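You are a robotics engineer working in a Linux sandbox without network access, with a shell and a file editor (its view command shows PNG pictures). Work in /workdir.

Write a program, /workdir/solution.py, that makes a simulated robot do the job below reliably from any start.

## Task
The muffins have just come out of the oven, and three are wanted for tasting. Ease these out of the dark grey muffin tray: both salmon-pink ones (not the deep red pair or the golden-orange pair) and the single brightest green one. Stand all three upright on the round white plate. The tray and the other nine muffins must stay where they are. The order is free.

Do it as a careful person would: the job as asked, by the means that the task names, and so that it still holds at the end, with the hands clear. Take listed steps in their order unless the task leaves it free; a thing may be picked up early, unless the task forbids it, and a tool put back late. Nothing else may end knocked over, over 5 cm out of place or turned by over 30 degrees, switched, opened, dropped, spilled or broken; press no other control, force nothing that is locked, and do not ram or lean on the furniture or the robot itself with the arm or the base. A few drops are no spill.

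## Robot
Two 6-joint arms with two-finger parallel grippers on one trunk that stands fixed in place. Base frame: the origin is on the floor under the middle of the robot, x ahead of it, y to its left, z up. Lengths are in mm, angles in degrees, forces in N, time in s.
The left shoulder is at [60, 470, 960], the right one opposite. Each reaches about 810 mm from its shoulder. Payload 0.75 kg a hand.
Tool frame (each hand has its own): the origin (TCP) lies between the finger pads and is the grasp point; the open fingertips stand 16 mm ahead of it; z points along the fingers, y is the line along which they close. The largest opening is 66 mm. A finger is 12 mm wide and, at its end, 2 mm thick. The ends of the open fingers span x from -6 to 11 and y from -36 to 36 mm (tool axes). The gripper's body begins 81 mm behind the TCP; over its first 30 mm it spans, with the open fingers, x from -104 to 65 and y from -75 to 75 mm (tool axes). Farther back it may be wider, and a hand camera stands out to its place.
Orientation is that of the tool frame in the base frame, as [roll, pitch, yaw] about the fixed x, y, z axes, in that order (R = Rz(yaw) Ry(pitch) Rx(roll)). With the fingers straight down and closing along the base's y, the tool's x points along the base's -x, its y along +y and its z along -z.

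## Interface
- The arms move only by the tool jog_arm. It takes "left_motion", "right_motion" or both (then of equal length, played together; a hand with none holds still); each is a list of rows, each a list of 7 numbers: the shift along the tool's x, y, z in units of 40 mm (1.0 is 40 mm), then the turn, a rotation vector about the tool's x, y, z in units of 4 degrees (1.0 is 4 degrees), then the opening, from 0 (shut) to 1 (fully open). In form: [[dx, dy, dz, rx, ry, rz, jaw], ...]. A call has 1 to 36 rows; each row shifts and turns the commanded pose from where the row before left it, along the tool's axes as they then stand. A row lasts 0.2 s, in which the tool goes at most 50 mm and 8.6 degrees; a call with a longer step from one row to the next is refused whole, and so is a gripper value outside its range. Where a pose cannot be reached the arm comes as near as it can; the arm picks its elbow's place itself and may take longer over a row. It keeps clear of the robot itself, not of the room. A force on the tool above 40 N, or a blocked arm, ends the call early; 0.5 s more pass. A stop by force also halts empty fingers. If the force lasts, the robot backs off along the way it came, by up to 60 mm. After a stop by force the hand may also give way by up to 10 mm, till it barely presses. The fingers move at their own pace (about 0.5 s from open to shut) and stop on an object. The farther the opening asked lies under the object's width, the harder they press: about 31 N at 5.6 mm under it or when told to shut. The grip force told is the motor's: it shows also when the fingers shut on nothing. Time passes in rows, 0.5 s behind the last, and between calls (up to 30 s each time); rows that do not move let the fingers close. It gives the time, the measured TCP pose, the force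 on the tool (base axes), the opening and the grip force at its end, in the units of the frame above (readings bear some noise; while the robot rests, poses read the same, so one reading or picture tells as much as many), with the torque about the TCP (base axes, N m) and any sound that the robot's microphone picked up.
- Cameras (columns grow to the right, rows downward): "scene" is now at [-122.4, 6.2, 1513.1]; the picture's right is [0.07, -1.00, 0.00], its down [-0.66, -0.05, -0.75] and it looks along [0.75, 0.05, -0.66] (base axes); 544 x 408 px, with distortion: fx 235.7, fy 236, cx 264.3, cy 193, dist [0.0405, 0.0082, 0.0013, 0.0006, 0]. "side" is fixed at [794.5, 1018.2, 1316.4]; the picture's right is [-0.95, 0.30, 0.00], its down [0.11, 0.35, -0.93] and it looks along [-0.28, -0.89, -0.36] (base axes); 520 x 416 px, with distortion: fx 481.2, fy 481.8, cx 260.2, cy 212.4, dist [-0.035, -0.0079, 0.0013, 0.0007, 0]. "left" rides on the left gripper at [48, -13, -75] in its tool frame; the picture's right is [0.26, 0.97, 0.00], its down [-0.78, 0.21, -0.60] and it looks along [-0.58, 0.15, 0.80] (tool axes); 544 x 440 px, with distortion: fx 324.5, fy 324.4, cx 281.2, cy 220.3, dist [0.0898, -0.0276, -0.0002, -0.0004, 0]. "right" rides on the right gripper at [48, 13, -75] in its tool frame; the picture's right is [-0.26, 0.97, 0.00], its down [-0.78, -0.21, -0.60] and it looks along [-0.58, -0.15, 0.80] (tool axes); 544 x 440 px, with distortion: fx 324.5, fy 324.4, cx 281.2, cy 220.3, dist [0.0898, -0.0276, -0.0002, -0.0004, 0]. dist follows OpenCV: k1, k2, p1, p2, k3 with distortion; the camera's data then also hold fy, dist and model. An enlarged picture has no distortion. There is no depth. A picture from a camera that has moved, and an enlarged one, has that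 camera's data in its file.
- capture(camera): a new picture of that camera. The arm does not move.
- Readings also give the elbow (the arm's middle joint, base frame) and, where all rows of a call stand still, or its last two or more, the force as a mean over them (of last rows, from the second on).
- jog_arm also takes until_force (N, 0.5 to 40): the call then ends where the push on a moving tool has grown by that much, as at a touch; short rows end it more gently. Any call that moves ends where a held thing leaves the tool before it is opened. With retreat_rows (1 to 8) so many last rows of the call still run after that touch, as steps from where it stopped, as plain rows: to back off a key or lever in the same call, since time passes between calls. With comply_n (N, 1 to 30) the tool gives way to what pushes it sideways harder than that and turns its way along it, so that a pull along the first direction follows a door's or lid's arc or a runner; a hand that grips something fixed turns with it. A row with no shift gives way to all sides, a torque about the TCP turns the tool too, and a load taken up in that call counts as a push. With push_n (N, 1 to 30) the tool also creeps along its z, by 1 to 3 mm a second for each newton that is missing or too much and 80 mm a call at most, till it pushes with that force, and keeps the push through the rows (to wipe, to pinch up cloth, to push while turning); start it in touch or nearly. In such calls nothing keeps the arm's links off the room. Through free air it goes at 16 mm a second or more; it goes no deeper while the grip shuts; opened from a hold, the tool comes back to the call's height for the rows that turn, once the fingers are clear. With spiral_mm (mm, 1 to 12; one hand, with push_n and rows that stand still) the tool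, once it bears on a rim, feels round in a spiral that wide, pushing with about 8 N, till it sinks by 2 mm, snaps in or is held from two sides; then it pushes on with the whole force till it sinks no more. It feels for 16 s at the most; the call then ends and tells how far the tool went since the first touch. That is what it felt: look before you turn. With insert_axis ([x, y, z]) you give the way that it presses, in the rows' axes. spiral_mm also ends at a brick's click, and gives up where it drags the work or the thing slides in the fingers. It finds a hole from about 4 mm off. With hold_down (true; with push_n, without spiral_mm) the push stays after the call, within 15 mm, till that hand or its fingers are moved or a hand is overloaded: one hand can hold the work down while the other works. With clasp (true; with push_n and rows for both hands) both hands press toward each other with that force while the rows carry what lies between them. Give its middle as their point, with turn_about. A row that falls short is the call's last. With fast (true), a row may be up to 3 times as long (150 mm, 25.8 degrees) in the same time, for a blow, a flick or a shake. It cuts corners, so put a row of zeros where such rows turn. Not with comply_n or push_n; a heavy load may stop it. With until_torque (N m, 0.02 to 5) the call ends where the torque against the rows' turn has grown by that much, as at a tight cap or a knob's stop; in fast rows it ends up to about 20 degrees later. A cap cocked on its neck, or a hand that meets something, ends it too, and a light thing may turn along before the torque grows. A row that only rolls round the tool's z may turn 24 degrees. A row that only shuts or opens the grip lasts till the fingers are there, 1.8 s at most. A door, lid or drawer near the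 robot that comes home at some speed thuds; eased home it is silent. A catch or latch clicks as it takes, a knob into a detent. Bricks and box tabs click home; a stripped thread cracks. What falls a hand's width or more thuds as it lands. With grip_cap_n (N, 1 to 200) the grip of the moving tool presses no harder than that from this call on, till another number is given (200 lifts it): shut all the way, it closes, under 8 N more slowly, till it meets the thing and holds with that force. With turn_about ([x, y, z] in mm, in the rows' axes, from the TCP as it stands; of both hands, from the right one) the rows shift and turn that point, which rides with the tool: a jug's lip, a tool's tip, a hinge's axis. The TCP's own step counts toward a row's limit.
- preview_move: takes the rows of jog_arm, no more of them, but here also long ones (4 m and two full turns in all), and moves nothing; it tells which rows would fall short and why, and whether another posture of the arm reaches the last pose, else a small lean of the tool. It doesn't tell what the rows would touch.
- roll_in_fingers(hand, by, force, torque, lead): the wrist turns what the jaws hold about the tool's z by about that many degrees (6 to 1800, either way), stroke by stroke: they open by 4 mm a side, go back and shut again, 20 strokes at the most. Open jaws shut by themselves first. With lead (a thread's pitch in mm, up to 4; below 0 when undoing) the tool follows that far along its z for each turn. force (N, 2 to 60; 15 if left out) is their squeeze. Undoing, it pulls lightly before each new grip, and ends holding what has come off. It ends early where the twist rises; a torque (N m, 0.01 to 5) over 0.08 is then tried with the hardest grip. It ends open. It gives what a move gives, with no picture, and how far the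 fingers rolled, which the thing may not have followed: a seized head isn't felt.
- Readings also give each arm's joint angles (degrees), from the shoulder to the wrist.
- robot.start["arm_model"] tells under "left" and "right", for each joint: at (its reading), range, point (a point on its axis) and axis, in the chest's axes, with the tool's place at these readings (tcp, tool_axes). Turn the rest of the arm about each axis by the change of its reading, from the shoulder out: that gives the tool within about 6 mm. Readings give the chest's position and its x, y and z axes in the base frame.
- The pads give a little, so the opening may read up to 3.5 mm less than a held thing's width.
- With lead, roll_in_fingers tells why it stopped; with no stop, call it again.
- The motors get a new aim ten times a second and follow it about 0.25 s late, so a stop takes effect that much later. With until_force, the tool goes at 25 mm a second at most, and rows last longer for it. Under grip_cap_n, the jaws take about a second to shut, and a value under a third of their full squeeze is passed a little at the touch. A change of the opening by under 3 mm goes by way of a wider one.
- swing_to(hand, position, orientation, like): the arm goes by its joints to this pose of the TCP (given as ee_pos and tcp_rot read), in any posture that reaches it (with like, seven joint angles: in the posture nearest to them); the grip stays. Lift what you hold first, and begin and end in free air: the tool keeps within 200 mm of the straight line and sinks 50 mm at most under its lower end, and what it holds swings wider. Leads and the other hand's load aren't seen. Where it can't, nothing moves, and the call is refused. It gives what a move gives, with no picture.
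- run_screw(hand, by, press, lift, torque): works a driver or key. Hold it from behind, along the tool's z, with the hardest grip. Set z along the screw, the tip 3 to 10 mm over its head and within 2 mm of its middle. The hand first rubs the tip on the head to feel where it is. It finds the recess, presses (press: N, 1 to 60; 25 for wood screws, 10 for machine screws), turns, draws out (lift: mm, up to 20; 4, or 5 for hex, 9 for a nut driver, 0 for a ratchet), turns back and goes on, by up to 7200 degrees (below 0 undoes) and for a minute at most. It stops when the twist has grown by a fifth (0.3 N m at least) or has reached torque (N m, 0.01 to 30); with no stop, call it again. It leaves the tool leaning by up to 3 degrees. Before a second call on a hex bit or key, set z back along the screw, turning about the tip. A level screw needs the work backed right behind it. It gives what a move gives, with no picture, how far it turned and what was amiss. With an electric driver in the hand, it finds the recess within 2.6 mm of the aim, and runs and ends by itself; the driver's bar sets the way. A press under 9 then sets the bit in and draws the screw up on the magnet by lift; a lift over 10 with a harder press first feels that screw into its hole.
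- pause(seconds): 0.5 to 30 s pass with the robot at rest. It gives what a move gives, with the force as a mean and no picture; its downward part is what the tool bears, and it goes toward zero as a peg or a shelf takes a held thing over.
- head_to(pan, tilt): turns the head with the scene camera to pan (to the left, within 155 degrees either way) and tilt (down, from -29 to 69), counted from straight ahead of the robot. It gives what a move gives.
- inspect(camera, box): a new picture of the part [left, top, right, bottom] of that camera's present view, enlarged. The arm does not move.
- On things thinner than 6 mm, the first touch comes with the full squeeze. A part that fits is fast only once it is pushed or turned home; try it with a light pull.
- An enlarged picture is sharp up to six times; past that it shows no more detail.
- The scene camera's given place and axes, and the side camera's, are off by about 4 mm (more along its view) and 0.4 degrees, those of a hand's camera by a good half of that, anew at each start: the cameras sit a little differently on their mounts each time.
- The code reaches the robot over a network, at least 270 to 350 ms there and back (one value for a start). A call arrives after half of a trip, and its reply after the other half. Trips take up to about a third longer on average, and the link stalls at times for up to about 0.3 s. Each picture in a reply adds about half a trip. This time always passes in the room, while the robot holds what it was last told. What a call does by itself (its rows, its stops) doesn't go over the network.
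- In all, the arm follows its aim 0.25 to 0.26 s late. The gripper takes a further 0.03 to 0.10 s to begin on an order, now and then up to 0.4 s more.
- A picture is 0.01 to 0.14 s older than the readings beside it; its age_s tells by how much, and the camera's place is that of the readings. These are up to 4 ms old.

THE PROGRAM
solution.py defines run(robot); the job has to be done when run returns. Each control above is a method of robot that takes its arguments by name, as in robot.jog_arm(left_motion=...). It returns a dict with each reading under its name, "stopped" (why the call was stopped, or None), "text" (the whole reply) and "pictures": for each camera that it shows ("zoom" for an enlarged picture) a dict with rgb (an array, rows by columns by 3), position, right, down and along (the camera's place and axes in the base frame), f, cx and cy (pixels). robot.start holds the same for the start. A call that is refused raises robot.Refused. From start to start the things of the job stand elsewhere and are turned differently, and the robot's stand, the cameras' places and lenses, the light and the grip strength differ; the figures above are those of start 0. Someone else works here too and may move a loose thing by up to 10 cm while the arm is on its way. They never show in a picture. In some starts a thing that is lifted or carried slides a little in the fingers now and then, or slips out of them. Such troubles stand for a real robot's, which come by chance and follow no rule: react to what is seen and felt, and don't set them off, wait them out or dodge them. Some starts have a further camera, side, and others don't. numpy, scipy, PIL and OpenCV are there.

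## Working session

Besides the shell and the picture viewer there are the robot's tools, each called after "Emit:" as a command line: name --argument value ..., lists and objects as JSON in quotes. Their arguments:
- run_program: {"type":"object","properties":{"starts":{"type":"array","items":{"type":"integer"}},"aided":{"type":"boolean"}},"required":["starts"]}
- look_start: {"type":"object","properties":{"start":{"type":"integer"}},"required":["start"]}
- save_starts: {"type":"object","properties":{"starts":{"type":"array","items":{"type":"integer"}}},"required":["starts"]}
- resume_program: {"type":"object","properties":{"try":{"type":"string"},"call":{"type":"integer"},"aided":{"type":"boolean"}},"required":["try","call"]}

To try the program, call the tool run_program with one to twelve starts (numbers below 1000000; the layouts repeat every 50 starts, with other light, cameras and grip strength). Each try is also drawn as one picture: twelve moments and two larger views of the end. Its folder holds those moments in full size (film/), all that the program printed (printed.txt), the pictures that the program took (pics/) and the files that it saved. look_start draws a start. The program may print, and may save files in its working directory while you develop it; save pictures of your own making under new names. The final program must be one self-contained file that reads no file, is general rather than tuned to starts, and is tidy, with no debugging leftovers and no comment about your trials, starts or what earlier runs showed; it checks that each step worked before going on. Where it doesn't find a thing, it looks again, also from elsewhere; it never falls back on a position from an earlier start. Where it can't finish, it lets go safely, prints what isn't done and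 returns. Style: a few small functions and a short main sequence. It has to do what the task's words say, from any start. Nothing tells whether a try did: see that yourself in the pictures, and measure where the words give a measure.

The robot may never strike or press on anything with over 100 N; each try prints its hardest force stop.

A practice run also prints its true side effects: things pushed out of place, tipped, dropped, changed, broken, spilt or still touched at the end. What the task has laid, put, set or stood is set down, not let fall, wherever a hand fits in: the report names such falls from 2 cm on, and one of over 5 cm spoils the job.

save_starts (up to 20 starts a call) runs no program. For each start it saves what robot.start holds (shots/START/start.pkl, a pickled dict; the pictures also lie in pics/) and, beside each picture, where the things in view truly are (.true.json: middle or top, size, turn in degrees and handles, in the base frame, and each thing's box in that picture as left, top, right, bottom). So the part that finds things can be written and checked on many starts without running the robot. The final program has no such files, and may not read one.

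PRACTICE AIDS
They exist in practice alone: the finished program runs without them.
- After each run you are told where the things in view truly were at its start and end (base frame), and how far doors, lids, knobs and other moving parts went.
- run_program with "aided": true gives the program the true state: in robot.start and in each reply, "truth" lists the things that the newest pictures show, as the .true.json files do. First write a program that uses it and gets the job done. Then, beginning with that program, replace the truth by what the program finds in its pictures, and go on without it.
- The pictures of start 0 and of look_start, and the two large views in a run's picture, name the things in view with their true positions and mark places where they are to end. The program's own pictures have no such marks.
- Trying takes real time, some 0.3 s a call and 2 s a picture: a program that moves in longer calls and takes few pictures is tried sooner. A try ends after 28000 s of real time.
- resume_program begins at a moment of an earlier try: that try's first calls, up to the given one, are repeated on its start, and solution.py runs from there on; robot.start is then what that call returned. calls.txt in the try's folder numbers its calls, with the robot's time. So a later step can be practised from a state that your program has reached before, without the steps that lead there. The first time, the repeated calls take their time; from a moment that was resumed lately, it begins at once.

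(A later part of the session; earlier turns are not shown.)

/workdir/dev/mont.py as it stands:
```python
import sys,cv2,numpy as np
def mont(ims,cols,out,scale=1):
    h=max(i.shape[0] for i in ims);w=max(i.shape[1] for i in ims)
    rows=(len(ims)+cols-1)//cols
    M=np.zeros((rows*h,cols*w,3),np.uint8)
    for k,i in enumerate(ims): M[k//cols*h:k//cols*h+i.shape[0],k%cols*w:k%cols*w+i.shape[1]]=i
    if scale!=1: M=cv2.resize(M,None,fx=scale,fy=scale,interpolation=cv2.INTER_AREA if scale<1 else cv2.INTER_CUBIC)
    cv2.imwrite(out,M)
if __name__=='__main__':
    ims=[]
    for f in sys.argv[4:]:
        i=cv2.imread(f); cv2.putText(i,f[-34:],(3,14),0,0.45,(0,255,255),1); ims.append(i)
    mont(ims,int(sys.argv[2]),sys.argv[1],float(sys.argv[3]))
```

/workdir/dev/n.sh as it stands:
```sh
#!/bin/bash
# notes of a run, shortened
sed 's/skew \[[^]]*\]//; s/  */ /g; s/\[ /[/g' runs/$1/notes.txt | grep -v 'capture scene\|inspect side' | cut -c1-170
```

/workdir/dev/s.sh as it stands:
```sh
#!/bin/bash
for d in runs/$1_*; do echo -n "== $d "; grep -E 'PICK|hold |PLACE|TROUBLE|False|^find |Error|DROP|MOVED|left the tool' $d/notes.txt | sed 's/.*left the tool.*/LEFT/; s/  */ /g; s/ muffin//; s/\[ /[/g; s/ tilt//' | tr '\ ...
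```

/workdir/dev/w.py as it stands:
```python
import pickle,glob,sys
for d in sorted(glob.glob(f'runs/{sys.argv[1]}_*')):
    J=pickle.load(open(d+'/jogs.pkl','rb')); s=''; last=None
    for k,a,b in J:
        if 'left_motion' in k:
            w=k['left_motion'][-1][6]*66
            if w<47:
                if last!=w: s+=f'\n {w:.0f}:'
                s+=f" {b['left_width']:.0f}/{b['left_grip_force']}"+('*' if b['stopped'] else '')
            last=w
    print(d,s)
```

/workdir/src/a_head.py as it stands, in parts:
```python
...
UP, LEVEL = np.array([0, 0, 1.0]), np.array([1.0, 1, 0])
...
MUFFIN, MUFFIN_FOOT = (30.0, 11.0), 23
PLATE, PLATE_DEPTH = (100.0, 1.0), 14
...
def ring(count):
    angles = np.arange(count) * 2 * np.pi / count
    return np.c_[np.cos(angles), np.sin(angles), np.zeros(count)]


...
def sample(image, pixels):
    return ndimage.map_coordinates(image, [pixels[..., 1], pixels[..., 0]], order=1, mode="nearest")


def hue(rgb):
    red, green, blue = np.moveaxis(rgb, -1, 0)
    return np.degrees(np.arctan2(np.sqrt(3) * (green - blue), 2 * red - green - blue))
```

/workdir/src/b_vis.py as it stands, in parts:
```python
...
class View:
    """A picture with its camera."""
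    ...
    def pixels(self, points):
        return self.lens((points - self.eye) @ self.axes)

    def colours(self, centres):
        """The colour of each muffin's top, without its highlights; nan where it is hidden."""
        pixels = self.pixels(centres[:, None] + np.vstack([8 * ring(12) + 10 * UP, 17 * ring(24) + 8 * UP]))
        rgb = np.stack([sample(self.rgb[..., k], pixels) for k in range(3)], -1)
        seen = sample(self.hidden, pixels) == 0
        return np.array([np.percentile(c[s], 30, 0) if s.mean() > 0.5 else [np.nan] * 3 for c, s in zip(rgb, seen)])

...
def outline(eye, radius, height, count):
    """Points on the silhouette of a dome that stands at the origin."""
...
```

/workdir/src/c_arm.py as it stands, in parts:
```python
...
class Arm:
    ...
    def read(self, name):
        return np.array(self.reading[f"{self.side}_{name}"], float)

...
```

Emit:
run_program --starts '[250,288,277,285,273,261]'

```text
start 250: the program ran to its end; ended at 236 s after 121 calls; force stops 0; side effects: none; picture: runs/026_start250/film.png
truly, at the start (base frame, mm): pink muffin middle [680.0, 455.0, 930.0]; plate top [544.0, -57.0, 946.0], turned 167.0 degrees; pink muffin middle [678.0, 537.0, 932.0]; bright green muffin middle [761.0, 540.0, 932.0]; side plate middle [544.0, -57.0, 950.0], turned 167.0 degrees
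truly, at the end (base frame, mm): pink muffin middle [531.0, -95.0, 963.0]; plate top [544.0, -57.0, 946.0], turned 167.0 degrees; pink muffin middle [586.0, -49.0, 964.0]; bright green muffin middle [509.0, -20.0, 965.0]
truly, parts that move: cooker back right knob turns from 0 (shut) to 160 (open) degrees: 0 at the start, 0 to 0 on the way, 0 at the end; cooker front right knob turns from 0 (shut) to 160 (open) degrees: 0 at the start, 0 to 0 on the way, 0 at the end; cooker oven dial turns from 0 (shut) to 260 (open) degrees: 0 at the start, 0 to 0 on the way, 0 at the end; top drawer slides from 0 (shut) to 615 (open) mm: 0 at the start, 0 to 0 on the way, 0 at the end; second drawer slides from 0 (shut) to 615 (open) mm: 0 at the start, 0 to 0 on the way, 0 at the end

start 288: the program ran to its end; ended at 220 s after 121 calls; force stops 0; side effects: none; picture: runs/026_start288/film.png
truly, at the start (base frame, mm): pink muffin middle [480.0, 355.0, 930.0]; plate top [328.0, -170.0, 946.0], turned -162.0 degrees; pink muffin middle [478.0, 437.0, 932.0]; bright green muffin middle [561.0, 440.0, 932.0]; side plate middle [328.0, -170.0, 950.0], turned -162.0 degrees; red muffin middle [475.0, 521.0, 932.0]; red muffin middle [471.0, 605.0, 931.0]; large burner cap middle [490.0, 407.0, 901.0], turned -90.0 degrees; large burner crown middle [490.0, 407.0, 892.0], turned -90.0 degrees; cooker back right knob middle [327.0, 415.0, 825.0], turned to 0.0 degrees (shut 0.0, open 160.0); cooker oven dial middle [328.0, 550.0, 825.0], turned to 0.0 degrees (shut 0.0, open 260.0); muffin tin middle [559.0, 482.0, 925.0], turned -88.0 degrees; yellow muffin middle [558.0, 524.0, 932.0]; cooker front right knob middle [327.0, 325.0, 825.0], turned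 to 0.0 degrees (shut 0.0, open 160.0); yellow muffin middle [555.0, 607.0, 932.0]; pale green muffin middle [564.0, 357.0, 932.0]
truly, at the end (base frame, mm): pink muffin middle [303.0, -200.0, 963.0]; plate top [328.0, -170.0, 946.0], turned -162.0 degrees; pink muffin middle [372.0, -174.0, 964.0]; bright green muffin middle [316.0, -128.0, 965.0]; cooker back left knob middle [327.0, 685.0, 825.0], turned to 0.0 degrees (shut 0.0, open 160.0); cooker front left knob middle [327.0, 775.0, 825.0], turned to 0.0 degrees (shut 0.0, open 160.0); red muffin middle [471.0, 604.0, 931.0]; cooker oven dial middle [328.0, 550.0, 825.0], turned to 0.0 degrees (shut 0.0, open 260.0); small burner cap middle [493.0, 693.0, 901.0], turned -90.0 degrees; red muffin middle [475.0, 520.0, 932.0]; yellow muffin middle [554.0, 607.0, 932.0]
truly, parts that move: cooker back right knob turns from 0 (shut) to 160 (open) degrees: 0 at the start, 0 to 0 on the way, 0 at the end; cooker oven dial turns from 0 (shut) to 260 (open) degrees: 0 at the start, 0 to 0 on the way, 0 at the end; cooker front right knob turns from 0 (shut) to 160 (open) degrees: 0 at the start, 0 to 0 on the way, 0 at the end; cooker back left knob turns from 0 (shut) to 160 (open) degrees: 0 at the start, 0 to 0 on the way, 0 at the end; cooker front left knob turns from 0 (shut) to 160 (open) degrees: 0 at the start, 0 to 0 on the way, 0 at the end; top drawer slides from 0 (shut) to 615 (open) mm: 0 at the start, 0 to 0 on the way, 0 at the end; second drawer slides from 0 (shut) to 615 (open) mm: 0 at the start, 0 to 0 on the way, 0 at the end

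start 277: the program ran to its end; ended at 217 s after 120 calls; force stops 0; side effects: none; picture: runs/026_start277/film.png
truly, at the start (base frame, mm): pink muffin middle [530.0, 505.0, 930.0]; plate top [393.0, 132.0, 946.0], turned 175.0 degrees; pink muffin middle [528.0, 587.0, 932.0]; bright green muffin middle [611.0, 590.0, 932.0]; side plate middle [393.0, 132.0, 950.0], turned 175.0 degrees; wooden coaster middle [544.0, 316.0, 944.0], turned -94.0 degrees; lid middle [648.0, 301.0, 1118.0], turned -70.0 degrees; soda bottle middle [648.0, 301.0, 1031.0], turned -70.0 degrees; cooker front right knob middle [377.0, 475.0, 825.0], turned to 0.0 degrees (shut 0.0, open 160.0); cooker back right knob middle [377.0, 565.0, 825.0], turned to 0.0 degrees (shut 0.0, open 160.0); pale green muffin middle [614.0, 507.0, 932.0]; large burner cap middle [540.0, 557.0, 901.0], turned -90.0 degrees; cooling rack middle [670.0, -100.0, 949.0], turned -90.0 degrees; large burner crown middle [540.0, 557.0, 892.0], turned -90.0 degrees; top drawer middle [580.0, 98.0, 803.0], slid to 0.0 (shut 0.0, open 615.0)
truly, at the end (base frame, mm): pink muffin middle [378.0, 96.0, 963.0]; plate top [393.0, 132.0, 946.0], turned 175.0 degrees; pink muffin middle [437.0, 140.0, 964.0]; bright green muffin middle [362.0, 165.0, 965.0]; cooker oven dial middle [377.0, 700.0, 825.0], turned to 0.0 degrees (shut 0.0, open 260.0); red muffin middle [525.0, 671.0, 932.0]; cooker back right knob middle [377.0, 565.0, 825.0], turned to 0.0 degrees (shut 0.0, open 160.0); red muffin middle [521.0, 755.0, 931.0]; cooker back left knob middle [377.0, 835.0, 825.0], turned to 0.0 degrees (shut 0.0, open 160.0); cooker front right knob middle [377.0, 475.0, 825.0], turned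 to 0.0 degrees (shut 0.0, open 160.0)
truly, parts that move: cooker front right knob turns from 0 (shut) to 160 (open) degrees: 0 at the start, 0 to 0 on the way, 0 at the end; cooker back right knob turns from 0 (shut) to 160 (open) degrees: 0 at the start, 0 to 0 on the way, 0 at the end; top drawer slides from 0 (shut) to 615 (open) mm: 0 at the start, 0 to 0 on the way, 0 at the end; cooker oven dial turns from 0 (shut) to 260 (open) degrees: 0 at the start, 0 to 0 on the way, 0 at the end; cooker back left knob turns from 0 (shut) to 160 (open) degrees: 0 at the start, 0 to 0 on the way, 0 at the end; second drawer slides from 0 (shut) to 615 (open) mm: 0 at the start, 0 to 0 on the way, 0 at the end

start 285: the program ran to its end; ended at 501 s after 271 calls; force stops 0; side effects: none; picture: runs/026_start285/film.png
truly, at the start (base frame, mm): pink muffin middle [630.0, 605.0, 930.0]; plate top [479.0, 126.0, 946.0], turned -116.0 degrees; pink muffin middle [628.0, 687.0, 932.0]; bright green muffin middle [711.0, 690.0, 932.0]; side plate middle [479.0, 126.0, 950.0], turned -116.0 degrees
truly, at the end (base frame, mm): pink muffin middle [470.0, 79.0, 963.0]; plate top [480.0, 126.0, 946.0], turned -117.0 degrees; pink muffin middle [537.0, 86.0, 969.0]; bright green muffin middle [508.0, 136.0, 964.0]; cooker back right knob middle [477.0, 665.0, 825.0], turned to 0.0 degrees (shut 0.0, open 160.0)
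truly, parts that move: cooker front right knob turns from 0 (shut) to 160 (open) degrees: 0 at the start, 0 to 0 on the way, 0 at the end; cooker back right knob turns from 0 (shut) to 160 (open) degrees: 0 at the start, 0 to 0 on the way, 0 at the end; top drawer slides from 0 (shut) to 615 (open) mm: 0 at the start, 0 to 0 on the way, 0 at the end; second drawer slides from 0 (shut) to 615 (open) mm: 0 at the start, 0 to 0 on the way, 0 at the end
Trouble with a pink muffin: the hand camera does not find its top.
Trouble with a pink muffin: the hand camera does not find its top.
Trouble with the green muffin: the hand camera does not find its top.
Trouble with the green muffin: the hand camera does not find its top.
Trouble with the green muffin: the hand camera does not find its top.
Not done: a pink muffin does not stand upright on the plate.
Not done: the green muffin does not stand upright on the plate.

start 273: the program ran to its end; ended at 225 s after 117 calls; force stops 0; side effects: none; picture: runs/026_start273/film.png
truly, at the start (base frame, mm): pink muffin middle [730.0, 505.0, 930.0]; plate top [576.0, 15.0, 946.0], turned -72.0 degrees; pink muffin middle [728.0, 587.0, 932.0]; bright green muffin middle [811.0, 590.0, 932.0]; side plate middle [576.0, 15.0, 950.0], turned -72.0 degrees
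truly, at the end (base frame, mm): pink muffin middle [557.0, -23.0, 963.0]; plate top [576.0, 15.0, 946.0], turned -72.0 degrees; pink muffin middle [614.0, 17.0, 965.0]; bright green muffin middle [553.0, 52.0, 965.0]
truly, parts that move: cooker front right knob turns from 0 (shut) to 160 (open) degrees: 0 at the start, 0 to 0 on the way, 0 at the end; cooker back right knob turns from 0 (shut) to 160 (open) degrees: 0 at the start, 0 to 0 on the way, 0 at the end; top drawer slides from 0 (shut) to 615 (open) mm: 0 at the start, 0 to 0 on the way, 0 at the end; second drawer slides from 0 (shut) to 615 (open) mm: 0 at the start, 0 to 0 on the way, 0 at the end

start 261: the program ran to its end; ended at 379 s after 197 calls; force stops 0; side effects: none; picture: runs/026_start261/film.png
truly, at the start (base frame, mm): pink muffin middle [680.0, 455.0, 930.0]; plate top [538.0, 8.0, 946.0], turned -25.0 degrees; pink muffin middle [678.0, 537.0, 932.0]; bright green muffin middle [761.0, 540.0, 932.0]; side plate middle [538.0, 8.0, 950.0], turned -25.0 degrees
truly, at the end (base frame, mm): pink muffin middle [527.0, -31.0, 963.0]; plate top [538.0, 8.0, 946.0], turned -25.0 degrees; pink muffin middle [583.0, 22.0, 964.0]; bright green muffin middle [504.0, 46.0, 965.0]
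truly, parts that move: cooker back right knob turns from 0 (shut) to 160 (open) degrees: 0 at the start, 0 to 0 on the way, 0 at the end; cooker front right knob turns from 0 (shut) to 160 (open) degrees: 0 at the start, 0 to 0 on the way, 0 at the end; cooker oven dial turns from 0 (shut) to 260 (open) degrees: 0 at the start, 0 to 0 on the way, 0 at the end; top drawer slides from 0 (shut) to 615 (open) mm: 0 at the start, 0 to 0 on the way, 0 at the end; second drawer slides from 0 (shut) to 615 (open) mm: 0 at the start, 0 to 0 on the way, 0 at the end
Trouble with the green muffin: the hand camera does not find its top.
Trouble with the green muffin: the hand camera does not find its top.
Trouble with the green muffin: the hand camera does not find its top.
Not done: the green muffin does not stand upright on the plate.
```

```bash
cd /workdir && bash dev/s.sh 026; python3 dev/w.py 026; bash dev/n.sh 026_start285 | head -120
```

```text
== runs/026_start250 PICK 0 27; hold [8.1 -0.2 -9.8];PLACE 51;PICK 1 27; hold [5.3 -0.6 -8.7];PLACE 51;PICK 5 45; hold [11.4 0.9 -5.4];PLACE 45;28 1.0;27 1.0;28 1.0;
== runs/026_start261 PICK 0 23; hold [4.3 0.1 -9.5];PLACE 39;PICK 1 23; hold [4.3 -0.4 -9.7];PLACE 39;PICK 5 44; hold [10.5 -0.1 -4.4];PLACE 44;on plate the green False [-50.7 2.8 -0.0];on plate the green False [-50.6 2.9 -0.0];find 0.59 [518.2 51.1 963.6] 0.442;PICK 5 24;TROUBLE the hand camera does not find its top;on plate the green False [-50.8 2.9 -0.0];find 0.59 [518.7 47.6 963.6] 0.446;PICK 5 24;TROUBLE the hand camera does not find its top;on plate the green False [-50.7 2.9 -0.0];find 0.59 [518.7 47.6 963.6] 0.446;PICK 5 23;TROUBLE the hand camera does not find its top;32 0.75;26 0.79;25 0.71;
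== runs/026_start273 PICK 0 36; hold [10.3 0.6 -6.2];PLACE 45;PICK 1 38; hold [12.0 -1.1 -6.9];PLACE 48;PICK 5 58; hold [8.3 2.9 1.1];PLACE 58;36 1.0;27 1.0;27 1.0;
== runs/026_start277 PICK 0 10; hold [0.6 -0.6 -11.8];PLACE 10;PICK 1 10; hold [0.6 0.3 -11.0];PLACE 10;PICK 5 10; hold [2.0 -0.4 -11.0];PLACE 10;28 1.0;31 1.0;28 1.0;
== runs/026_start285 PICK 0 13; hold [1.5 -0.4 -10.1];PLACE 13;PICK 1 19; hold [2.9 0.2 -9.7];PLACE 19;on plate a pink False [21.2 33.2 -0.0];on plate a pink False [21.1 33.0 -0.0];on plate a pink False [21.1 33.0 -0.0];find 0.6 [478.9 89.6 958.2] 0.54;PICK 1 10; hold [-1.5 1.1 -13.4];PLACE 10;on plate a pink False [21.3 33.1 -0.0];on plate a pink False [21.0 33.1 -0.0];find 0.6 [526.9 149.6 958.2] 0.472;TROUBLE the hand camera does not find its top;on plate a pink False [21.2 33.2 -0.0];find 0.6 [526.9 149.6 958.2] 0.472;TROUBLE the hand camera does not find its top;PICK 5 38; hold [10.9 -0.2 -6.4];PLACE 38;on plate a pink False [80.3 4.8 0.0];on plate the green False [15.6 25.9 -0.0];on plate a pink False [77.9 4.9 0.0];on plate the green False [15.7 25.8 -0.0];find 0.59 [521.8 146.6 958.2] 0.453;TROUBLE the hand camera does not find its top;on plate a pink False [79.2 4.9 0.0];on plate the green False [15.6 25.5 -0.0];find 0.58 [521.7 142.5 958.2] 0.458;TROUBLE the hand camera does not find its top;on plate a pink False [80.6 5.0 -0.0];on plate the green False [15.7 25.7 -0.0];find 0.58 [521.7 146.5 958.2] 0.453;TROUBLE the hand camera does not find its top;20 0.29;27 0.58;29 0.58;
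== runs/026_start288 PICK 0 24; hold [5.7 -0.7 -9.0];PLACE 44;PICK 1 24; hold [4.2 0.3 -9.3];PLACE 44;PICK 5 10; hold [1.1 0.7 -10.1];PLACE 27;33 1.0;29 1.0;31 1.0;
runs/026_start250 
 35: 44/3.2 43/2.1 43/2.4 43/2.4 43/2.0 43/2.0 43/2.1 43/2.2
 35: 47/3.1 47/2.0 47/1.6 47/2.5 47/1.8 47/2.0 47/2.3 47/2.3
 35: 45/1.8 42/2.6 42/2.5 42/2.3 42/2.6 42/1.7 42/2.1 42/2.4
runs/026_start261 
 35: 44/2.6 43/2.2 43/2.2 43/1.8 43/1.0 43/2.6 43/2.2
 35: 47/2.3 47/2.4 47/2.1 47/2.2 47/1.9 47/2.2 47/2.5 47/2.3
 35: 46/2.4 45/1.7 45/1.5 45/1.1 45/1.6 45/1.8 45/1.7 45/1.6 45/1.9 46/2.9
runs/026_start273 
 35: 43/2.6 43/1.9 43/2.0 43/1.8 43/1.7 43/1.9 43/2.0
 35: 46/2.5 46/1.8 46/2.0 46/2.0 46/2.4 46/1.9 46/2.3
 35: 47/1.6 44/2.6 41/2.1 41/2.7 41/2.1 41/1.7 41/2.7
runs/026_start277 
 35: 47/1.6 42/2.4 42/2.8 42/3.1 42/2.5 42/2.8 42/2.9
 35: 49/1.3 49/1.1 49/1.0 49/1.2 49/0.9 49/1.7 49/1.4
 35: 46/3.0 46/2.0 46/2.2 46/1.7 46/1.5 46/2.0 46/2.3
runs/026_start285 
 35: 46/2.6 46/1.9 46/2.2 46/2.3 46/2.1 46/2.1 46/2.0
 35: 46/3.0 46/2.5 46/2.0 46/1.9 46/2.5 46/2.5 46/2.9
 35: 46/1.7 46/2.2 46/1.8 46/2.3 46/2.3 46/1.7
 35: 46/1.9 42/3.2 42/2.4 42/2.4 42/3.2 42/1.9 43/2.4 43/2.8
runs/026_start288 
 35: 45/1.3 45/2.3 45/2.1 45/1.1 45/1.6 45/2.4 45/1.8 45/1.9
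 35: 46/2.4 45/2.2 45/2.6 45/2.2 45/1.8 45/2.4 45/1.5 46/2.3
 35: 46/2.1 46/2.4 46/2.1 46/2.6 46/2.8 46/2.6 46/2.3
 move r [184.5 -241.7 1150.1] err [-0.2 -3.8 3.0] F [5.0 10.0 8.3] w 66.1 g 0.0 t 3.4 
 move r [320.1 -470.0 1150.1] err [-0.1 -5.1 1.5] F [-9.4 1.6 -9.9] w 66.1 g 0.1 t 6.8 
 move r [320.1 -470.0 1150.1] err [0.4 -0.3 0.4] F [-1.7 -0.4 -0.9] w 66.1 g 0.1 t 8.3 
 move r [190.1 -695.0 1150.1] err [-2.4 -0.1 -2.0] F [-4.0 8.5 -11.2] w 66.1 g 0.1 t 11.7 
 move l [229.7 272.9 1150.1] err [-0.1 1.7 1.7] F [7.0 -10.7 11.3] w 65.7 g 0.1 t 14.7 
 move l [320.1 470.0 1150.1] err [-2.3 0.7 -0.9] F [-10.0 -2.7 -10.2] w 65.7 g 0.0 t 17.7 
 move l [190.1 695.0 1150.1] err [2.7 2.3 -0.7] F [-3.6 -10.2 -10.3] w 65.7 g 0.1 t 21.2 
head score 0.6
 [1] inspect scene 
head good 0.93
head score 0.6
 [3] inspect scene 
head good 1.0
 move l [557.3 593.2 1040.9] err [1.1 3.8 -0.5] F [-24.8 -6.3 -10.8] w 65.7 g 0.0 t 30.8 
 [4] capture left 
tray [624.8 610.0 940.9] [-0.4 0.1 -0.0] good 42 0.94 shift [-3.1 3.9 2.5]
casts 8 1.2
muffin [628.0 605.9 938.7] off [-70.0 8.9 101.8]
 move l [417.6 183.6 1023.1] err [3.2 0.1 -4.0] F [-14.4 12.6 -7.8] w 65.7 g 0.1 t 36.6 
 move l [417.6 183.6 1023.1] err [-0.7 -0.1 -5.4] F [15.7 -10.4 3.7] w 65.7 g 0.1 t 38.0 
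 move l [417.6 183.6 1023.1] err [-0.8 0.3 -2.1] F [3.0 -3.0 -5.7] w 65.7 g 0.1 t 39.4 
head score 0.43
 [6] inspect scene 
head good 0.86
plate moved [-0.1 0.0 0.0]
 [7] capture left 
 [8] capture left 
plate good 99 99 [3.4 9.3 -4.2]
plate [476.5 124.2 962.3]
 move l [560.3 589.5 1048.7] err [-1.2 4.2 -1.5] F [-23.4 -7.4 -11.8] w 65.7 g 0.1 t 47.7 
 move l [561.5 589.8 1038.7] err [0.5 1.9 -1.0] F [11.8 3.8 8.6] w 65.7 g 0.0 t 49.1 
 [9] capture left 
tray [628.4 605.8 938.7] [-0.5 0.2 -0.0] good 42 0.94 shift [-2.9 -0.3 -0.4]
casts 9 1.4
muffin [630.7 606.6 939.2] off [-70.3 1.6 98.5]
PICK 0 tilt 13
 move l [601.6 599.6 994.2] err [3.0 -2.2 -0.7] F [-22.7 -5.2 -5.1] w 59.8 g 0.0 t 52.5 
 [10] capture left 
tray [631.2 606.4 939.2] [-0.2 0.0 -0.2] good 38 0.9 shift [1.3 -1.2 0.3]
casts 6 1.4
muffin [629.7 607.7 938.9] off [-26.9 -3.9 54.6]
 move l [616.3 604.4 966.9] err [3.4 0.4 3.1] F [-11.0 -3.1 0.2] w 59.8 g 0.0 t 54.8 
 [11] capture left 
tray [629.9 607.7 938.9] [-0.1 -0.1 -0.2] good 38 0.83 shift [0.7 -1.0 0.9]
casts 6 1.2
muffin [629.6 608.5 938.4] off [-10.5 -1.3 31.6]
 move l [623.1 607.0 954.4] err [1.1 0.5 0.9] F [5.0 1.3 7.0] w 59.8 g 0.0 t 57.0 
 [12] capture left 
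tray [629.7 608.6 938.4] [-0.3 -0.1 -0.3] good 38 0.84 shift [-0.4 0.1 0.1]
casts 6 1.4
muffin [629.8 608.7 938.3] off [-5.7 0.1 16.9]
 move l [626.9 608.0 948.3] err [0.9 0.2 -1.9] F [-27.2 -7.1 -6.2] w 59.8 g 0.1 t 59.2 
 [13] capture left 
tray [630.0 608.8 938.3] [0.0 -0.1 -0.2] good 35 0.81 shift [0.4 -0.5 0.6]
casts 6 1.4
muffin [630.0 609.0 937.9] off [-2.4 -0.1 8.6]
 move l [629.0 608.7 934.9] err [2.6 -0.5 1.9] F [19.5 5.8 16.6] w 59.2 g 0.0 t 61.8 
 depth [1.4 -1.1 -1.1]
 move l [630.0 609.0 926.9] err [2.7 -0.3 5.0] F [18.9 4.8 18.2] w 53.9 g 0.1 t 63.8 
 grip [631.5 608.9 927.8] F [-7.0 -2.4 4.5] w 45.7 g 2.6 t 66.8 
 hold [1.5 -0.4 -10.1]
 move l [631.5 608.9 969.3] err [-0.1 0.9 -3.1] F [-29.0 -7.4 -8.5] w 45.7 g 1.9 t 69.5 
 move l [620.3 606.6 985.9] err [0.5 1.2 -1.6] F [30.9 9.5 5.4] w 45.7 g 2.2 t 71.3 
 move l [618.7 603.5 990.7] err [0.2 -0.7 -0.0] F [25.2 8.1 3.1] w 45.7 g 2.3 t 72.7 
 move l [454.0 95.6 1007.3] err [-1.8 -2.7 0.8] F [-19.2 16.8 -9.1] w 45.7 g 2.1 t 78.4 
head score 0.36
 [15] inspect scene 
head good 0.81
plate moved [0.1 -0.0 0.0]
PLACE tilt 13
 move l [465.9 86.3 980.3] err [-3.4 -1.8 -0.4] F [-12.2 10.7 -2.7] w 45.7 g 2.1 t 82.8 
 move l [469.5 82.8 965.3] err [1.2 -0.9 1.3] F [3.0 -3.9 9.0] w 45.5 g 2.0 t 85.0 
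 grip [471.3 82.0 964.0] F [-5.1 2.8 2.8] w 65.5 g 0.1 t 87.8 
 move l [458.6 93.1 1010.3] err [-0.4 -1.0 -0.9] F [0.9 0.0 -8.7] w 65.5 g 0.0 t 90.4 
 move l [368.9 213.6 1102.3] err [-0.8 -0.9 3.0] F [12.8 -12.5 8.6] w 65.5 g 0.0 t 93.2 
head score 0.6
 [17] inspect scene 
head good 1.0
plate moved [-0.1 -0.1 0.0]
 [18] capture left 
plate good 117 117 [2.0 3.2 -1.1]
top good 22 42 filled 0.96 [106.3 121.4]
on plate a pink muffin True [20.6 -37.3 -0.0]
 move l [561.9 592.5 1047.9] err [-1.9 4.4 -0.0] F [-19.6 -6.9 -8.6] w 65.5 g 0.0 t 101.0 
 move l [559.3 665.9 1037.9] err [-0.0 2.0 -1.3] F [-22.2 -10.0 -10.6] w 65.5 g 0.0 t 102.8 
 [19] capture left 
tray [627.1 692.5 937.9] [-0.2 0.0 1.0] good 41 0.97 shift [-1.9 1.8 -2.3]
casts 8 1.2
muffin [627.9 690.5 939.4] off [-71.8 3.7 97.1]
PICK 1 tilt 19
 move l [599.9 679.6 994.4] err [-1.6 1.9 -1.2] F [6.1 2.3 7.7] w 59.9 g 0.1 t 106.1 
 [20] capture left 
tray [628.1 690.5 939.4] [-0.2 -0.3 1.1] good 41 0.9 shift [1.0 -0.6 0.2]
casts 6 1.5
muffin [626.8 691.7 939.7] off [-30.4 0.9 53.5]
 move l [614.0 686.8 967.7] err [1.1 -1.5 -0.6] F [-24.6 -10.1 -5.3] w 59.9 g 0.3 t 108.6 
 [21] capture left 
tray [627.0 692.0 939.7] [0.1 -0.4 0.9] good 37 0.86 shift [1.0 -1.0 0.0]
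casts 6 1.4
muffin [626.1 692.3 939.5] off [-12.8 -2.5 27.6]
 move l [620.0 689.9 955.5] err [1.4 -1.5 0.2] F [-22.6 -10.2 -4.1] w 59.9 g 0.0 t 110.7 
 [22] capture left 
tray [626.0 692.7 939.5] [0.4 -0.0 0.9] good 38 0.79 shift [0.5 0.4 0.5]
casts 6 1.3
muffin [626.2 692.4 939.3] off [-6.1 -1.9 16.4]
 move l [623.4 691.3 949.3] err [1.6 -0.2 -1.2] F [4.8 1.9 7.0] w 59.9 g 0.0 t 112.8 
 [23] capture left 
tray [625.8 692.4 939.3] [0.3 0.0 0.7] good 33 0.77 shift [-0.0 -0.1 -0.5]
casts 6 1.4
muffin [626.0 692.5 939.8] off [-1.4 -0.9 8.3]
 move l [626.0 692.5 936.8] err [2.3 0.5 1.0] F [14.3 5.8 12.7] w 59.4 g 0.1 t 115.3 
 depth [2.3 -0.3 -2.0]
 move l [627.2 693.0 928.8] err [2.6 1.0 5.1] F [14.6 4.3 15.6] w 54.3 g 0.0 t 117.4 
 grip [628.7 693.8 930.1] F [0.0 -1.3 7.9] w 46.4 g 3.0 t 120.9 
 hold [2.9 0.2 -9.7]
 move l [628.7 693.8 971.6] err [0.1 2.3 -0.5] F [-4.1 -2.3 -10.0] w 46.4 g 2.5 t 123.5 
 move l [616.7 688.9 987.8] err [-1.8 1.7 0.1] F [9.0 4.1 -4.0] w 46.4 g 2.0 t 125.3 
 move l [620.2 606.7 989.9] err [-0.4 -0.2 1.1] F [27.8 7.4 5.7] w 46.4 g 1.9 t 127.4 
 move l [500.5 151.5 1007.3] err [0.6 0.5 -1.0] F [-16.2 11.8 -6.7] w 46.4 g 2.5 t 132.4 
head score 0.49
```

View /workdir/runs/026_start285/film.png

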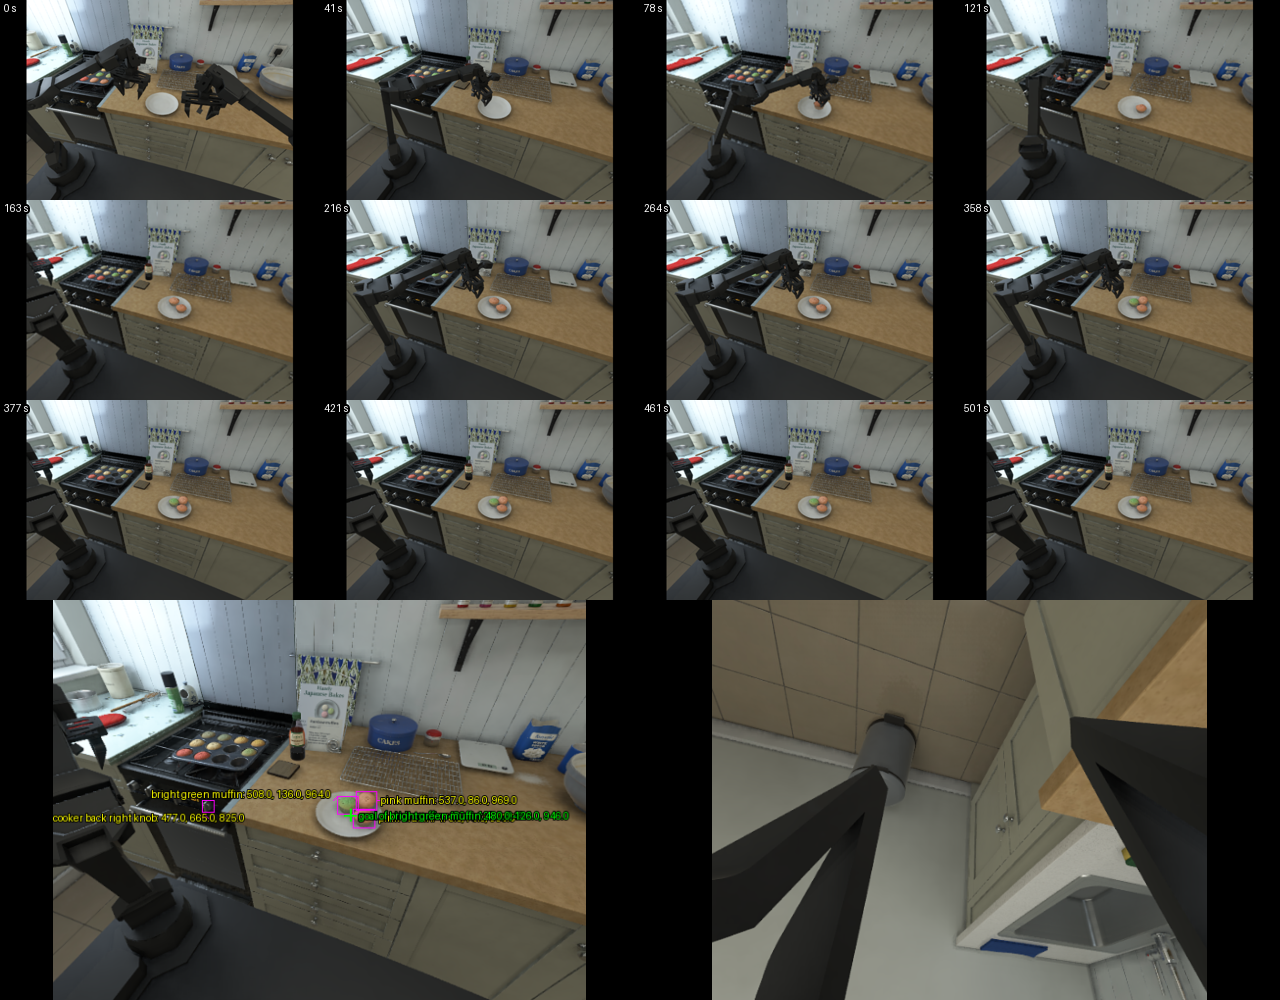

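```bash
cd /workdir; for r in 026_start285 026_start261; do echo == $r; grep -E 'top good|on plate|capture left' runs/$r/notes.txt | grep -B1 -E 'top good|on plate' | grep -v '^--' | head -32; done; cat dev/show.py; ls dev
```

```text
== 026_start285
  [18] capture left 
top good 22 42 filled 0.96 [ 106.3  121.4]
on plate a pink muffin True [ 20.6 -37.3  -0.0]
  [28] capture left 
top good 25 42 filled 0.96 [ 106.6  121.1]
on plate a pink muffin True [ 19.9 -37.9  -0.0]
top good 36 42 filled 0.62 [  78.0  104.2]
on plate a pink muffin False [21.2 33.2 -0.0]
  [31] capture left 
top good 36 42 filled 0.58 [  78.4  104.8]
on plate a pink muffin False [21.1 33.0 -0.0]
top good 36 42 filled 0.58 [  78.4  104.8]
on plate a pink muffin False [21.1 33.0 -0.0]
  [35] capture left 
top good 32 42 filled 0.92 [ 103.4  125.3]
  [36] capture left 
top good 31 42 filled 0.92 [ 101.5  125.5]
  [37] capture left 
top good 30 42 filled 0.88 [  97.5  127.3]
  [38] capture left 
top good 30 42 filled 0.88 [ 100.1  127.8]
  [39] capture left 
top good 32 42 filled 0.92 [ 104.2  129.4]
  [44] capture left 
top good 25 42 filled 0.96 [ 106.2  122.1]
on plate a pink muffin True [ 20.7 -37.5  -0.0]
top good 38 42 filled 0.62 [  76.6  104.4]
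on plate a pink muffin False [21.3 33.1 -0.0]
  [47] capture left 
top good 25 42 filled 0.96 [ 105.5  121.7]
on plate a pink muffin True [ 20.9 -37.6  -0.0]
top good 37 42 filled 0.58 [  75.5  101.2]
== 026_start261
  [18] capture left 
top good 32 40 filled 1.0 [ 263.6  275.3]
on plate a pink muffin True [ 18.8 -36.1  -0.0]
  [28] capture left 
top good 31 42 filled 1.0 [ 261.7  275.3]
on plate a pink muffin True [ 18.5 -36.5  -0.0]
top good 24 42 filled 1.0 [ 245.3  264.5]
on plate a pink muffin True [ 20.0  41.3   0.0]
  [38] capture left 
top good 30 36 filled 1.0 [ 262.4  277.7]
on plate a pink muffin True [ 18.6 -36.6  -0.0]
top good 23 42 filled 1.0 [ 245.7  264.1]
on plate a pink muffin True [ 20.5  41.3   0.0]
top good 30 42 filled 0.75 [  92.5  142.2]
on plate the green muffin False [-50.7   2.8  -0.0]
  [41] capture left 
top good 32 41 filled 1.0 [ 262.1  275.9]
on plate a pink muffin True [ 18.5 -36.6  -0.0]
top good 22 42 filled 1.0 [ 245.4  266.0]
on plate a pink muffin True [ 19.8  41.0   0.0]
top good 32 42 filled 0.75 [  93.4  143.5]
on plate the green muffin False [-50.6   2.9  -0.0]
  [45] capture left 
top good 27 42 filled 0.79 [  93.8  143.0]
  [46] capture left 
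top good 26 42 filled 0.71 [  95.2  148.7]
  [49] capture left 
top good 31 41 filled 1.0 [ 262.8  276.1]
on plate a pink muffin True [ 18.8 -36.4  -0.0]
top good 20 42 filled 1.0 [ 244.6  264.7]
on plate a pink muffin True [ 20.7  41.2   0.0]
top good 33 42 filled 0.75 [  91.2  141.3]
import pickle,sys
sys.path.insert(0,'dev')
from mont import mont
exec(open('src/a_head.py').read()+open('src/b_vis.py').read())
def draw(l,tag):
    im=l['pic']['rgb'][...,::-1].copy()
    if 'fit' in l:
        v=View(l['pic'])
        for f,c,o in [(f,c,o) for f in l.get('fits',[l['fit']]) for c,o in zip(f['centres'],f['own'])]:
            v.eye,v.axes=f['eye'],f['axes']
            c=c+o*LEVEL; uv=v.pixels(c+outline(v.eye-c,f['shape'][0]+o[2],f['shape'][1],int(f['shape'][0])))
            for p in np.clip(uv,-9999,9999): cv2.circle(im,tuple((p*16).astype(int).tolist()),20,(255,0,255),-1,cv2.LINE_AA,4)
        cv2.drawContours(im,cv2.findContours(l['fit']['hidden'].astype(np.uint8),cv2.RETR_LIST,cv2.CHAIN_APPROX_NONE)[0],-1,(0,160,255),1)
    k=min(544/im.shape[1],440/im.shape[0]); im=cv2.resize(im,None,fx=k,fy=k)
    cv2.putText(im,tag,(3,20),0,0.7,(0,255,255),2); return im
if __name__=='__main__':
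    ims=[]
    for a in sys.argv[3:]:
        d,_,sel=a.partition(':'); log=pickle.load(open(f'runs/{d}/log.pkl','rb')); idx=[]
        for p in (sel.split(',') if sel else [f'0..{len(log)-1}']):
            idx+=list(range(int(p.split('..')[0]),int(p.split('..')[-1])+1))
        ims+=[draw(log[i],f"{d[9:]}:{i%len(log)}") for i in idx if i<len(log)]
    mont(ims,int(sys.argv[1]),'dev/m1.png',float(sys.argv[2]))
a1.py
b.sh
base.py
core.py
e1.py
e2.py
e3.py
e4.py
e5.py
e6.py
end.py
f.py
f1.py
f2.py
f3.py
final.sh
kin.py
m1.png
m2.png
mont.py
n.sh
pics.sh
s.sh
show.py
t1.py
t10.py
t11.py
t12.py
t13.py
t2.py
t3.py
t4.py
t5.py
t6.py
t7.py
t7b.py
t8.py
t9.py
v1.py
v2.py
vis.py
w.py
x1.py
x2.py
x3.py
```

```bash
cd /workdir && python3 dev/show.py 3 0.8 026_start285:28,31,44 026_start261:38,46 026_start250:-3
```

```text
(no output)
```

View /workdir/dev/m1.png

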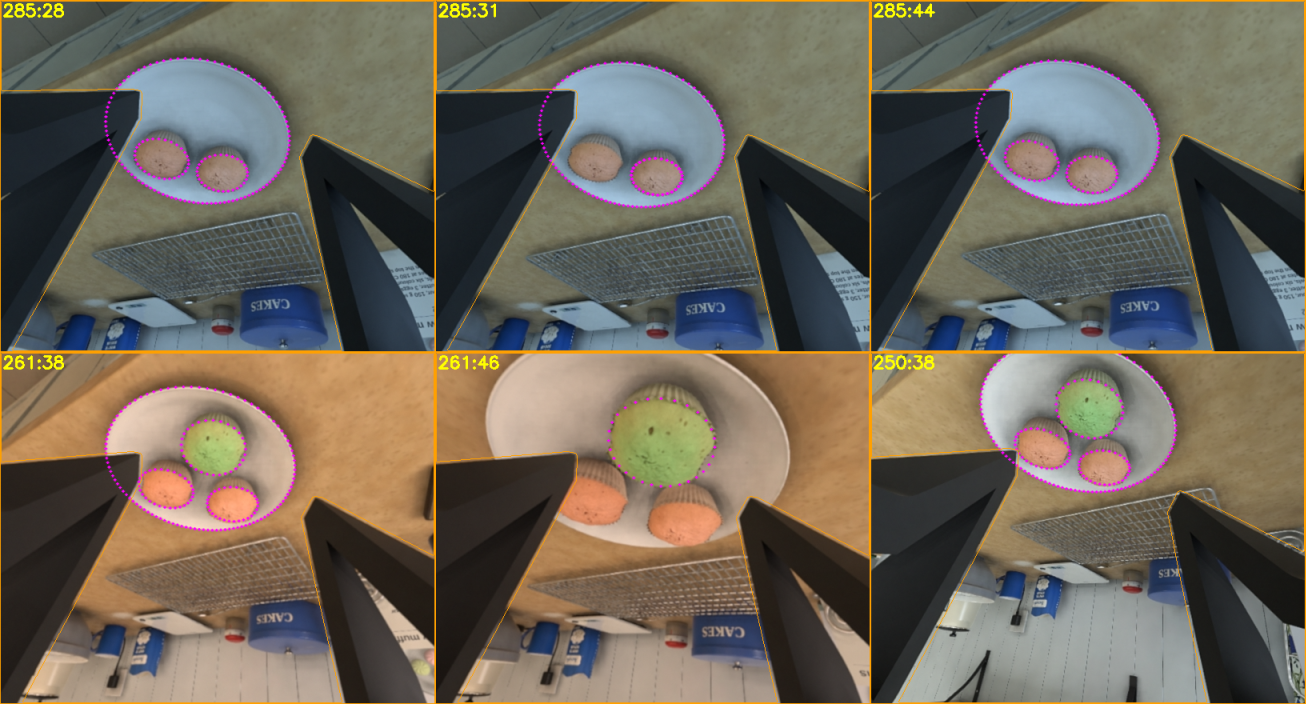

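```bash
cd /workdir && cat > dev/wb.py <<'EOF'
import pickle,glob,sys
exec(open('src/a_head.py').read()+open('src/b_vis.py').read())
np.set_printoptions(precision=0,suppress=True,linewidth=200)
out=[]
for d in sorted(glob.glob('runs/0[12]*_start*')):
    try: log=pickle.load(open(d+'/log.pkl','rb'))
    except Exception: continue
    first=head=None
    for i,l in enumerate(log):
        F=l.get('fits') or []
        if l['cam']=='scene' and F and F[0]['shape']==PLATE and head is None: head=(l['pic'],F[0])
        if l['cam']!='left' or not F: continue
        if F[0]['shape']==PLATE and first is None: first=(l['pic'],F[0],l['hidden'])
        M=[f for f in F if f['shape']==MUFFIN and len(f['centres'])==1]
        if M and first: out.append(dict(run=d[5:],i=i,pic=l['pic'],hidden=l['hidden'],fits=F,first=first,head=head,truth=l['truth']))
pickle.dump(out,open('dev/wb.pkl','wb')); print(len(out), len({o['run'] for o in out}), sorted({int(o['run'][9:]) for o in out}))
EOF
python3 dev/wb.py
```

```text
304 63 [0, 3, 4, 10, 11, 12, 13, 14, 15, 16, 18, 19, 20, 21, 22, 23, 24, 25, 26, 27, 28, 29, 30, 31, 32, 33, 34, 35, 36, 37, 38, 39, 61, 63, 73, 123, 173, 223, 250, 261, 273, 277, 285, 288]
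```

```bash
cd /workdir && cat > dev/wb2.py <<'EOF'
import pickle,glob,sys
exec(open('src/a_head.py').read()+open('src/b_vis.py').read())
np.set_printoptions(precision=0,suppress=True,linewidth=200)
O=pickle.load(open('dev/wb.pkl','rb'))
def V(pic,f,h=None):
    v=View(pic); v.eye,v.axes=f['eye'],f['axes']
    if h is not None: v.hidden=h.astype(np.float32)
    return v
def white(v,c):
    px=v.pixels(c+np.vstack([r*ring(36)-z*UP for r,z in((90,2),(80,6))])); s=sample(v.hidden,px)==0
    return np.median(np.stack([sample(v.rgb[...,k],px) for k in range(3)],-1)[s],0)
last={}
for o in O:
    if o['fits'][0]['shape']==PLATE and len(o['fits'])>=3: last.setdefault(o['run'][9:],[]).append(o)
for s,L in last.items():
    o=max(L,key=lambda o:sum(f['shape']==MUFFIN for f in o['fits']))
    f0=o['first'][1]; w0=V(o['first'][0],f0,o['first'][2]).colours(f0['centres']-20*UP)[0]
    P=[f for f in o['fits'] if f['shape']==PLATE][-1]; w=white(V(o['pic'],P,o['hidden']),P['centres'][0])
    t=f"{o['run']:13s} w0 {100*w0/w0.mean()} {w0.mean():.0f} w {100*w/w.mean()} {w.mean():.0f}"
    for f in o['fits']:
        if f['shape']!=MUFFIN: continue
        v=V(o['pic'],f,o['hidden']); c=f['centres'][0]
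        px=v.pixels(c+0.7*outline(v.eye-c,*MUFFIN,24)); rgb=np.stack([sample(v.rgb[...,k],px) for k in range(3)],-1)
        b=rgb*w0.mean()/w0
        sat=lambda x:550*np.ptp(x,axis=1)/(x.max(1)+30)
        t+=f" | {np.median(hue(rgb)):3.0f} {np.percentile(sat(rgb),25):3.0f} > {np.median(hue(b)):3.0f} {np.percentile(sat(b),25):3.0f}"
    print(t.replace('.',''))
EOF
python3 dev/wb2.py
```

```text
016_start11   w0 [101 100 100] 211 w [104 100  96] 192 |  19 208 >  20 205 |  20 182 >  20 179 |  90 157 >  91 156
016_start23   w0 [ 97 102 101] 213 w [101 102  98] 176 |  24 168 >  20 181 |  22 192 >  19 203 |  99 153 >  92 150
016_start4    w0 [ 99 102  99] 183 w [102 101  96] 149 |  23 185 >  20 185 |  22 208 >  19 209 |  96 164 >  93 154
017_start10   w0 [101 101  97] 185 w [101 102  97] 165 |  32 115 >  28 102 |  33  59 >  28  44
017_start12   w0 [101 102  97] 191 w [102 103  95] 157 |  23 198 >  20 187 |  23 196 >  21 185 |  89 170 >  90 156
017_start14   w0 [100 102  98] 206 w [100 102  98] 197 |  64  22 >  37   7 |  64  22 >  37   7 |  95  14 > -82   2
017_start16   w0 [100 102  97] 212 w [103 102  94] 172 |  23 197 >  20 188 |  24 198 >  20 189 |  89 171 >  90 156
018_start18   w0 [ 98 102 100] 156 w [103 101  96] 123 |  22 198 >  19 203 |  22 179 >  20 184 |  95 162 >  92 156
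018_start19   w0 [ 98 102 100] 191 w [101 102  97] 146 |  21 202 >  19 209 |  36  83 >  28  92 |  96 160 >  92 155
018_start20   w0 [107 100  93] 170 w [111 100  90] 152 |  20 244 >  19 205 |  21 228 >  20 187 |  78 179 >  93 156
018_start21   w0 [ 98 101 100] 160 w [102 101  97] 159 |  22 179 >  20 185 |  21 202 >  19 208 |  96 157 >  92 155
018_start22   w0 [ 97 102 102] 163 w [100 101  98] 155 |  22 190 >  19 206 |  23 169 >  20 186 |  99 153 >  93 153
018_start24   w0 [ 99 101 100] 155 w [102 100  97] 134 |  20 201 >  19 204 |  22 182 >  20 185 |  96 158 >  93 154
018_start25   w0 [101 101  98] 199 w [104 101  95] 161 |  21 218 >  19 210 |  22 195 >  20 187 |  93 169 >  94 158
018_start26   w0 [ 99 101  99] 184 w [103 101  96] 161 |  21 209 >  19 210 |  22 186 >  20 187 |  94 161 >  92 154
019_start13   w0 [100 101  99] 197 w [104 100  96] 163 |  21 206 >  19 205 |  23 188 >  20 187 |  94 164 >  92 156
019_start27   w0 [101 101  98] 210 w [106 100  94] 157 |  20 216 >  19 207 |  21 191 >  20 181 |  89 161 >  92 152
019_start28   w0 [ 97 101 102] 181 w [101 100  99] 168 |  20 195 >  19 209 |  22 172 >  20 187 | 100 156 >  94 158
019_start29   w0 [101 101  98] 187 w [106  99  95] 154 |  20 215 >  19 209 |  21 195 >  20 188 |  90 166 >  92 159
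020_start35   w0 [ 99 103  98] 172 w [103 103  94] 170 |  24 192 >  20 188 |  23 212 >  19 208 |  92 170 >  90 154
020_start0    w0 [100 102  97] 180 w [105 101  94] 156 |  23 192 >  20 183 |  23 213 >  19 205 |  93 170 >  93 154
020_start31   w0 [ 97 102 101] 168 w [ 99 102  99] 159 |  22 195 >  19 207 |  24 175 >  20 188 | 101 162 >  94 157
020_start38   w0 [100 102  98] 177 w [104 101  95] 146 |  23 194 >  20 187 |  22 211 >  19 204 |  92 166 >  92 152
020_start61   w0 [ 98 103  99] 230 w [102 102  96] 188 |  23 208 >  19 210 |  24 185 >  20 187 |  96 168 >  92 156
020_start63   w0 [ 98 101 101] 218 w [102 100  98] 176 |  22 179 >  20 187 |  20 198 >  19 205 |  97 153 >  93 152
020_start73   w0 [101 102  98] 188 w [104 101  95] 154 |  22 211 >  19 204 |  23 192 >  20 184 |  92 165 >  93 153
021_start123  w0 [100 101  99] 194 w [103 101  96] 171 |  23 134 >  20 130 |  25 161 >  24 154 |  98 165 >  99 158
022_start15   w0 [ 99 101 100] 166 w [104 101  96] 142 |  21 209 >  19 211 |  22 186 >  20 187 |  93 161 >  91 155
022_start3    w0 [ 99 101 100] 171 w [102 100  98] 151 |  21 204 >  19 208 |  22 182 >  20 186 |  96 161 >  93 159
022_start30   w0 [ 99 101 100] 173 w [103 100  97] 156 |  21 208 >  19 209 |  22 187 >  20 189 |  97 163 >  94 157
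022_start32   w0 [ 96 102 101] 162 w [100 102  98] 134 |  23 164 >  19 181 |  23 191 >  19 206 | 101 154 >  93 151
022_start33   w0 [ 99 102  99] 168 w [103 102  95] 143 |  21 206 >  19 204 |  23 185 >  20 183 |  92 162 >  91 153
022_start34   w0 [ 95 102 103] 191 w [100 101  99] 150 |  21 182 >  19 207 |  22 158 >  19 185 | 102 150 >  90 155
022_start36   w0 [ 99 102  99] 185 w [104 101  95] 147 |  22 208 >  19 206 |  23 183 >  19 182 |  96 165 >  94 153
022_start37   w0 [ 93 103 104] 200 w [ 97 102 101] 157 |  24 174 >  19 206 |  25 146 >  20 181 | 107 151 >  94 154
022_start39   w0 [ 98 101 101] 178 w [102 101  97] 160 |  20 193 >  18 202 |  21 172 >  19 182 |  96 148 >  91 148
023_start173  w0 [ 98 102 100] 179 w [101 101  98] 169 |  22 198 >  19 206 |  23 176 >  20 184 | 133  15 >  31   4
023_start223  w0 [100 102  98] 190 w [104 102  95] 163 |  22 193 >  20 186 |  21 210 >  19 204 |  90 166 >  90 154
026_start250  w0 [ 99 101 100] 209 w [109  98  93] 162 |  21 201 >  19 204 |  22 180 >  20 184 |  95 156 >  92 151
026_start261  w0 [113  99  88] 203 w [117  98  84] 179 |  19 271 >  20 208 |  20 252 >  20 185 |  68 192 >  93 157
026_start273  w0 [ 99 102 100] 169 w [101 102  97] 168 |  22 199 >  20 204 |  23 183 >  20 187 |  94 161 >  91 156
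026_start277  w0 [ 99 102  99] 175 w [103 102  95] 135 |  22 183 >  19 183 |  22 208 >  19 207 |  94 163 >  92 154
026_start285  w0 [ 85 102 113] 167 w [ 88 102 110] 141 |  22 114 >  18 203 |  20  82 >  18 180 | 123 136 >  87 152
026_start288  w0 [ 96 102 101] 203 w [100 101  98] 179 |  23 173 >  19 189 |  22 192 >  18 208 | 102 157 >  93 153
```

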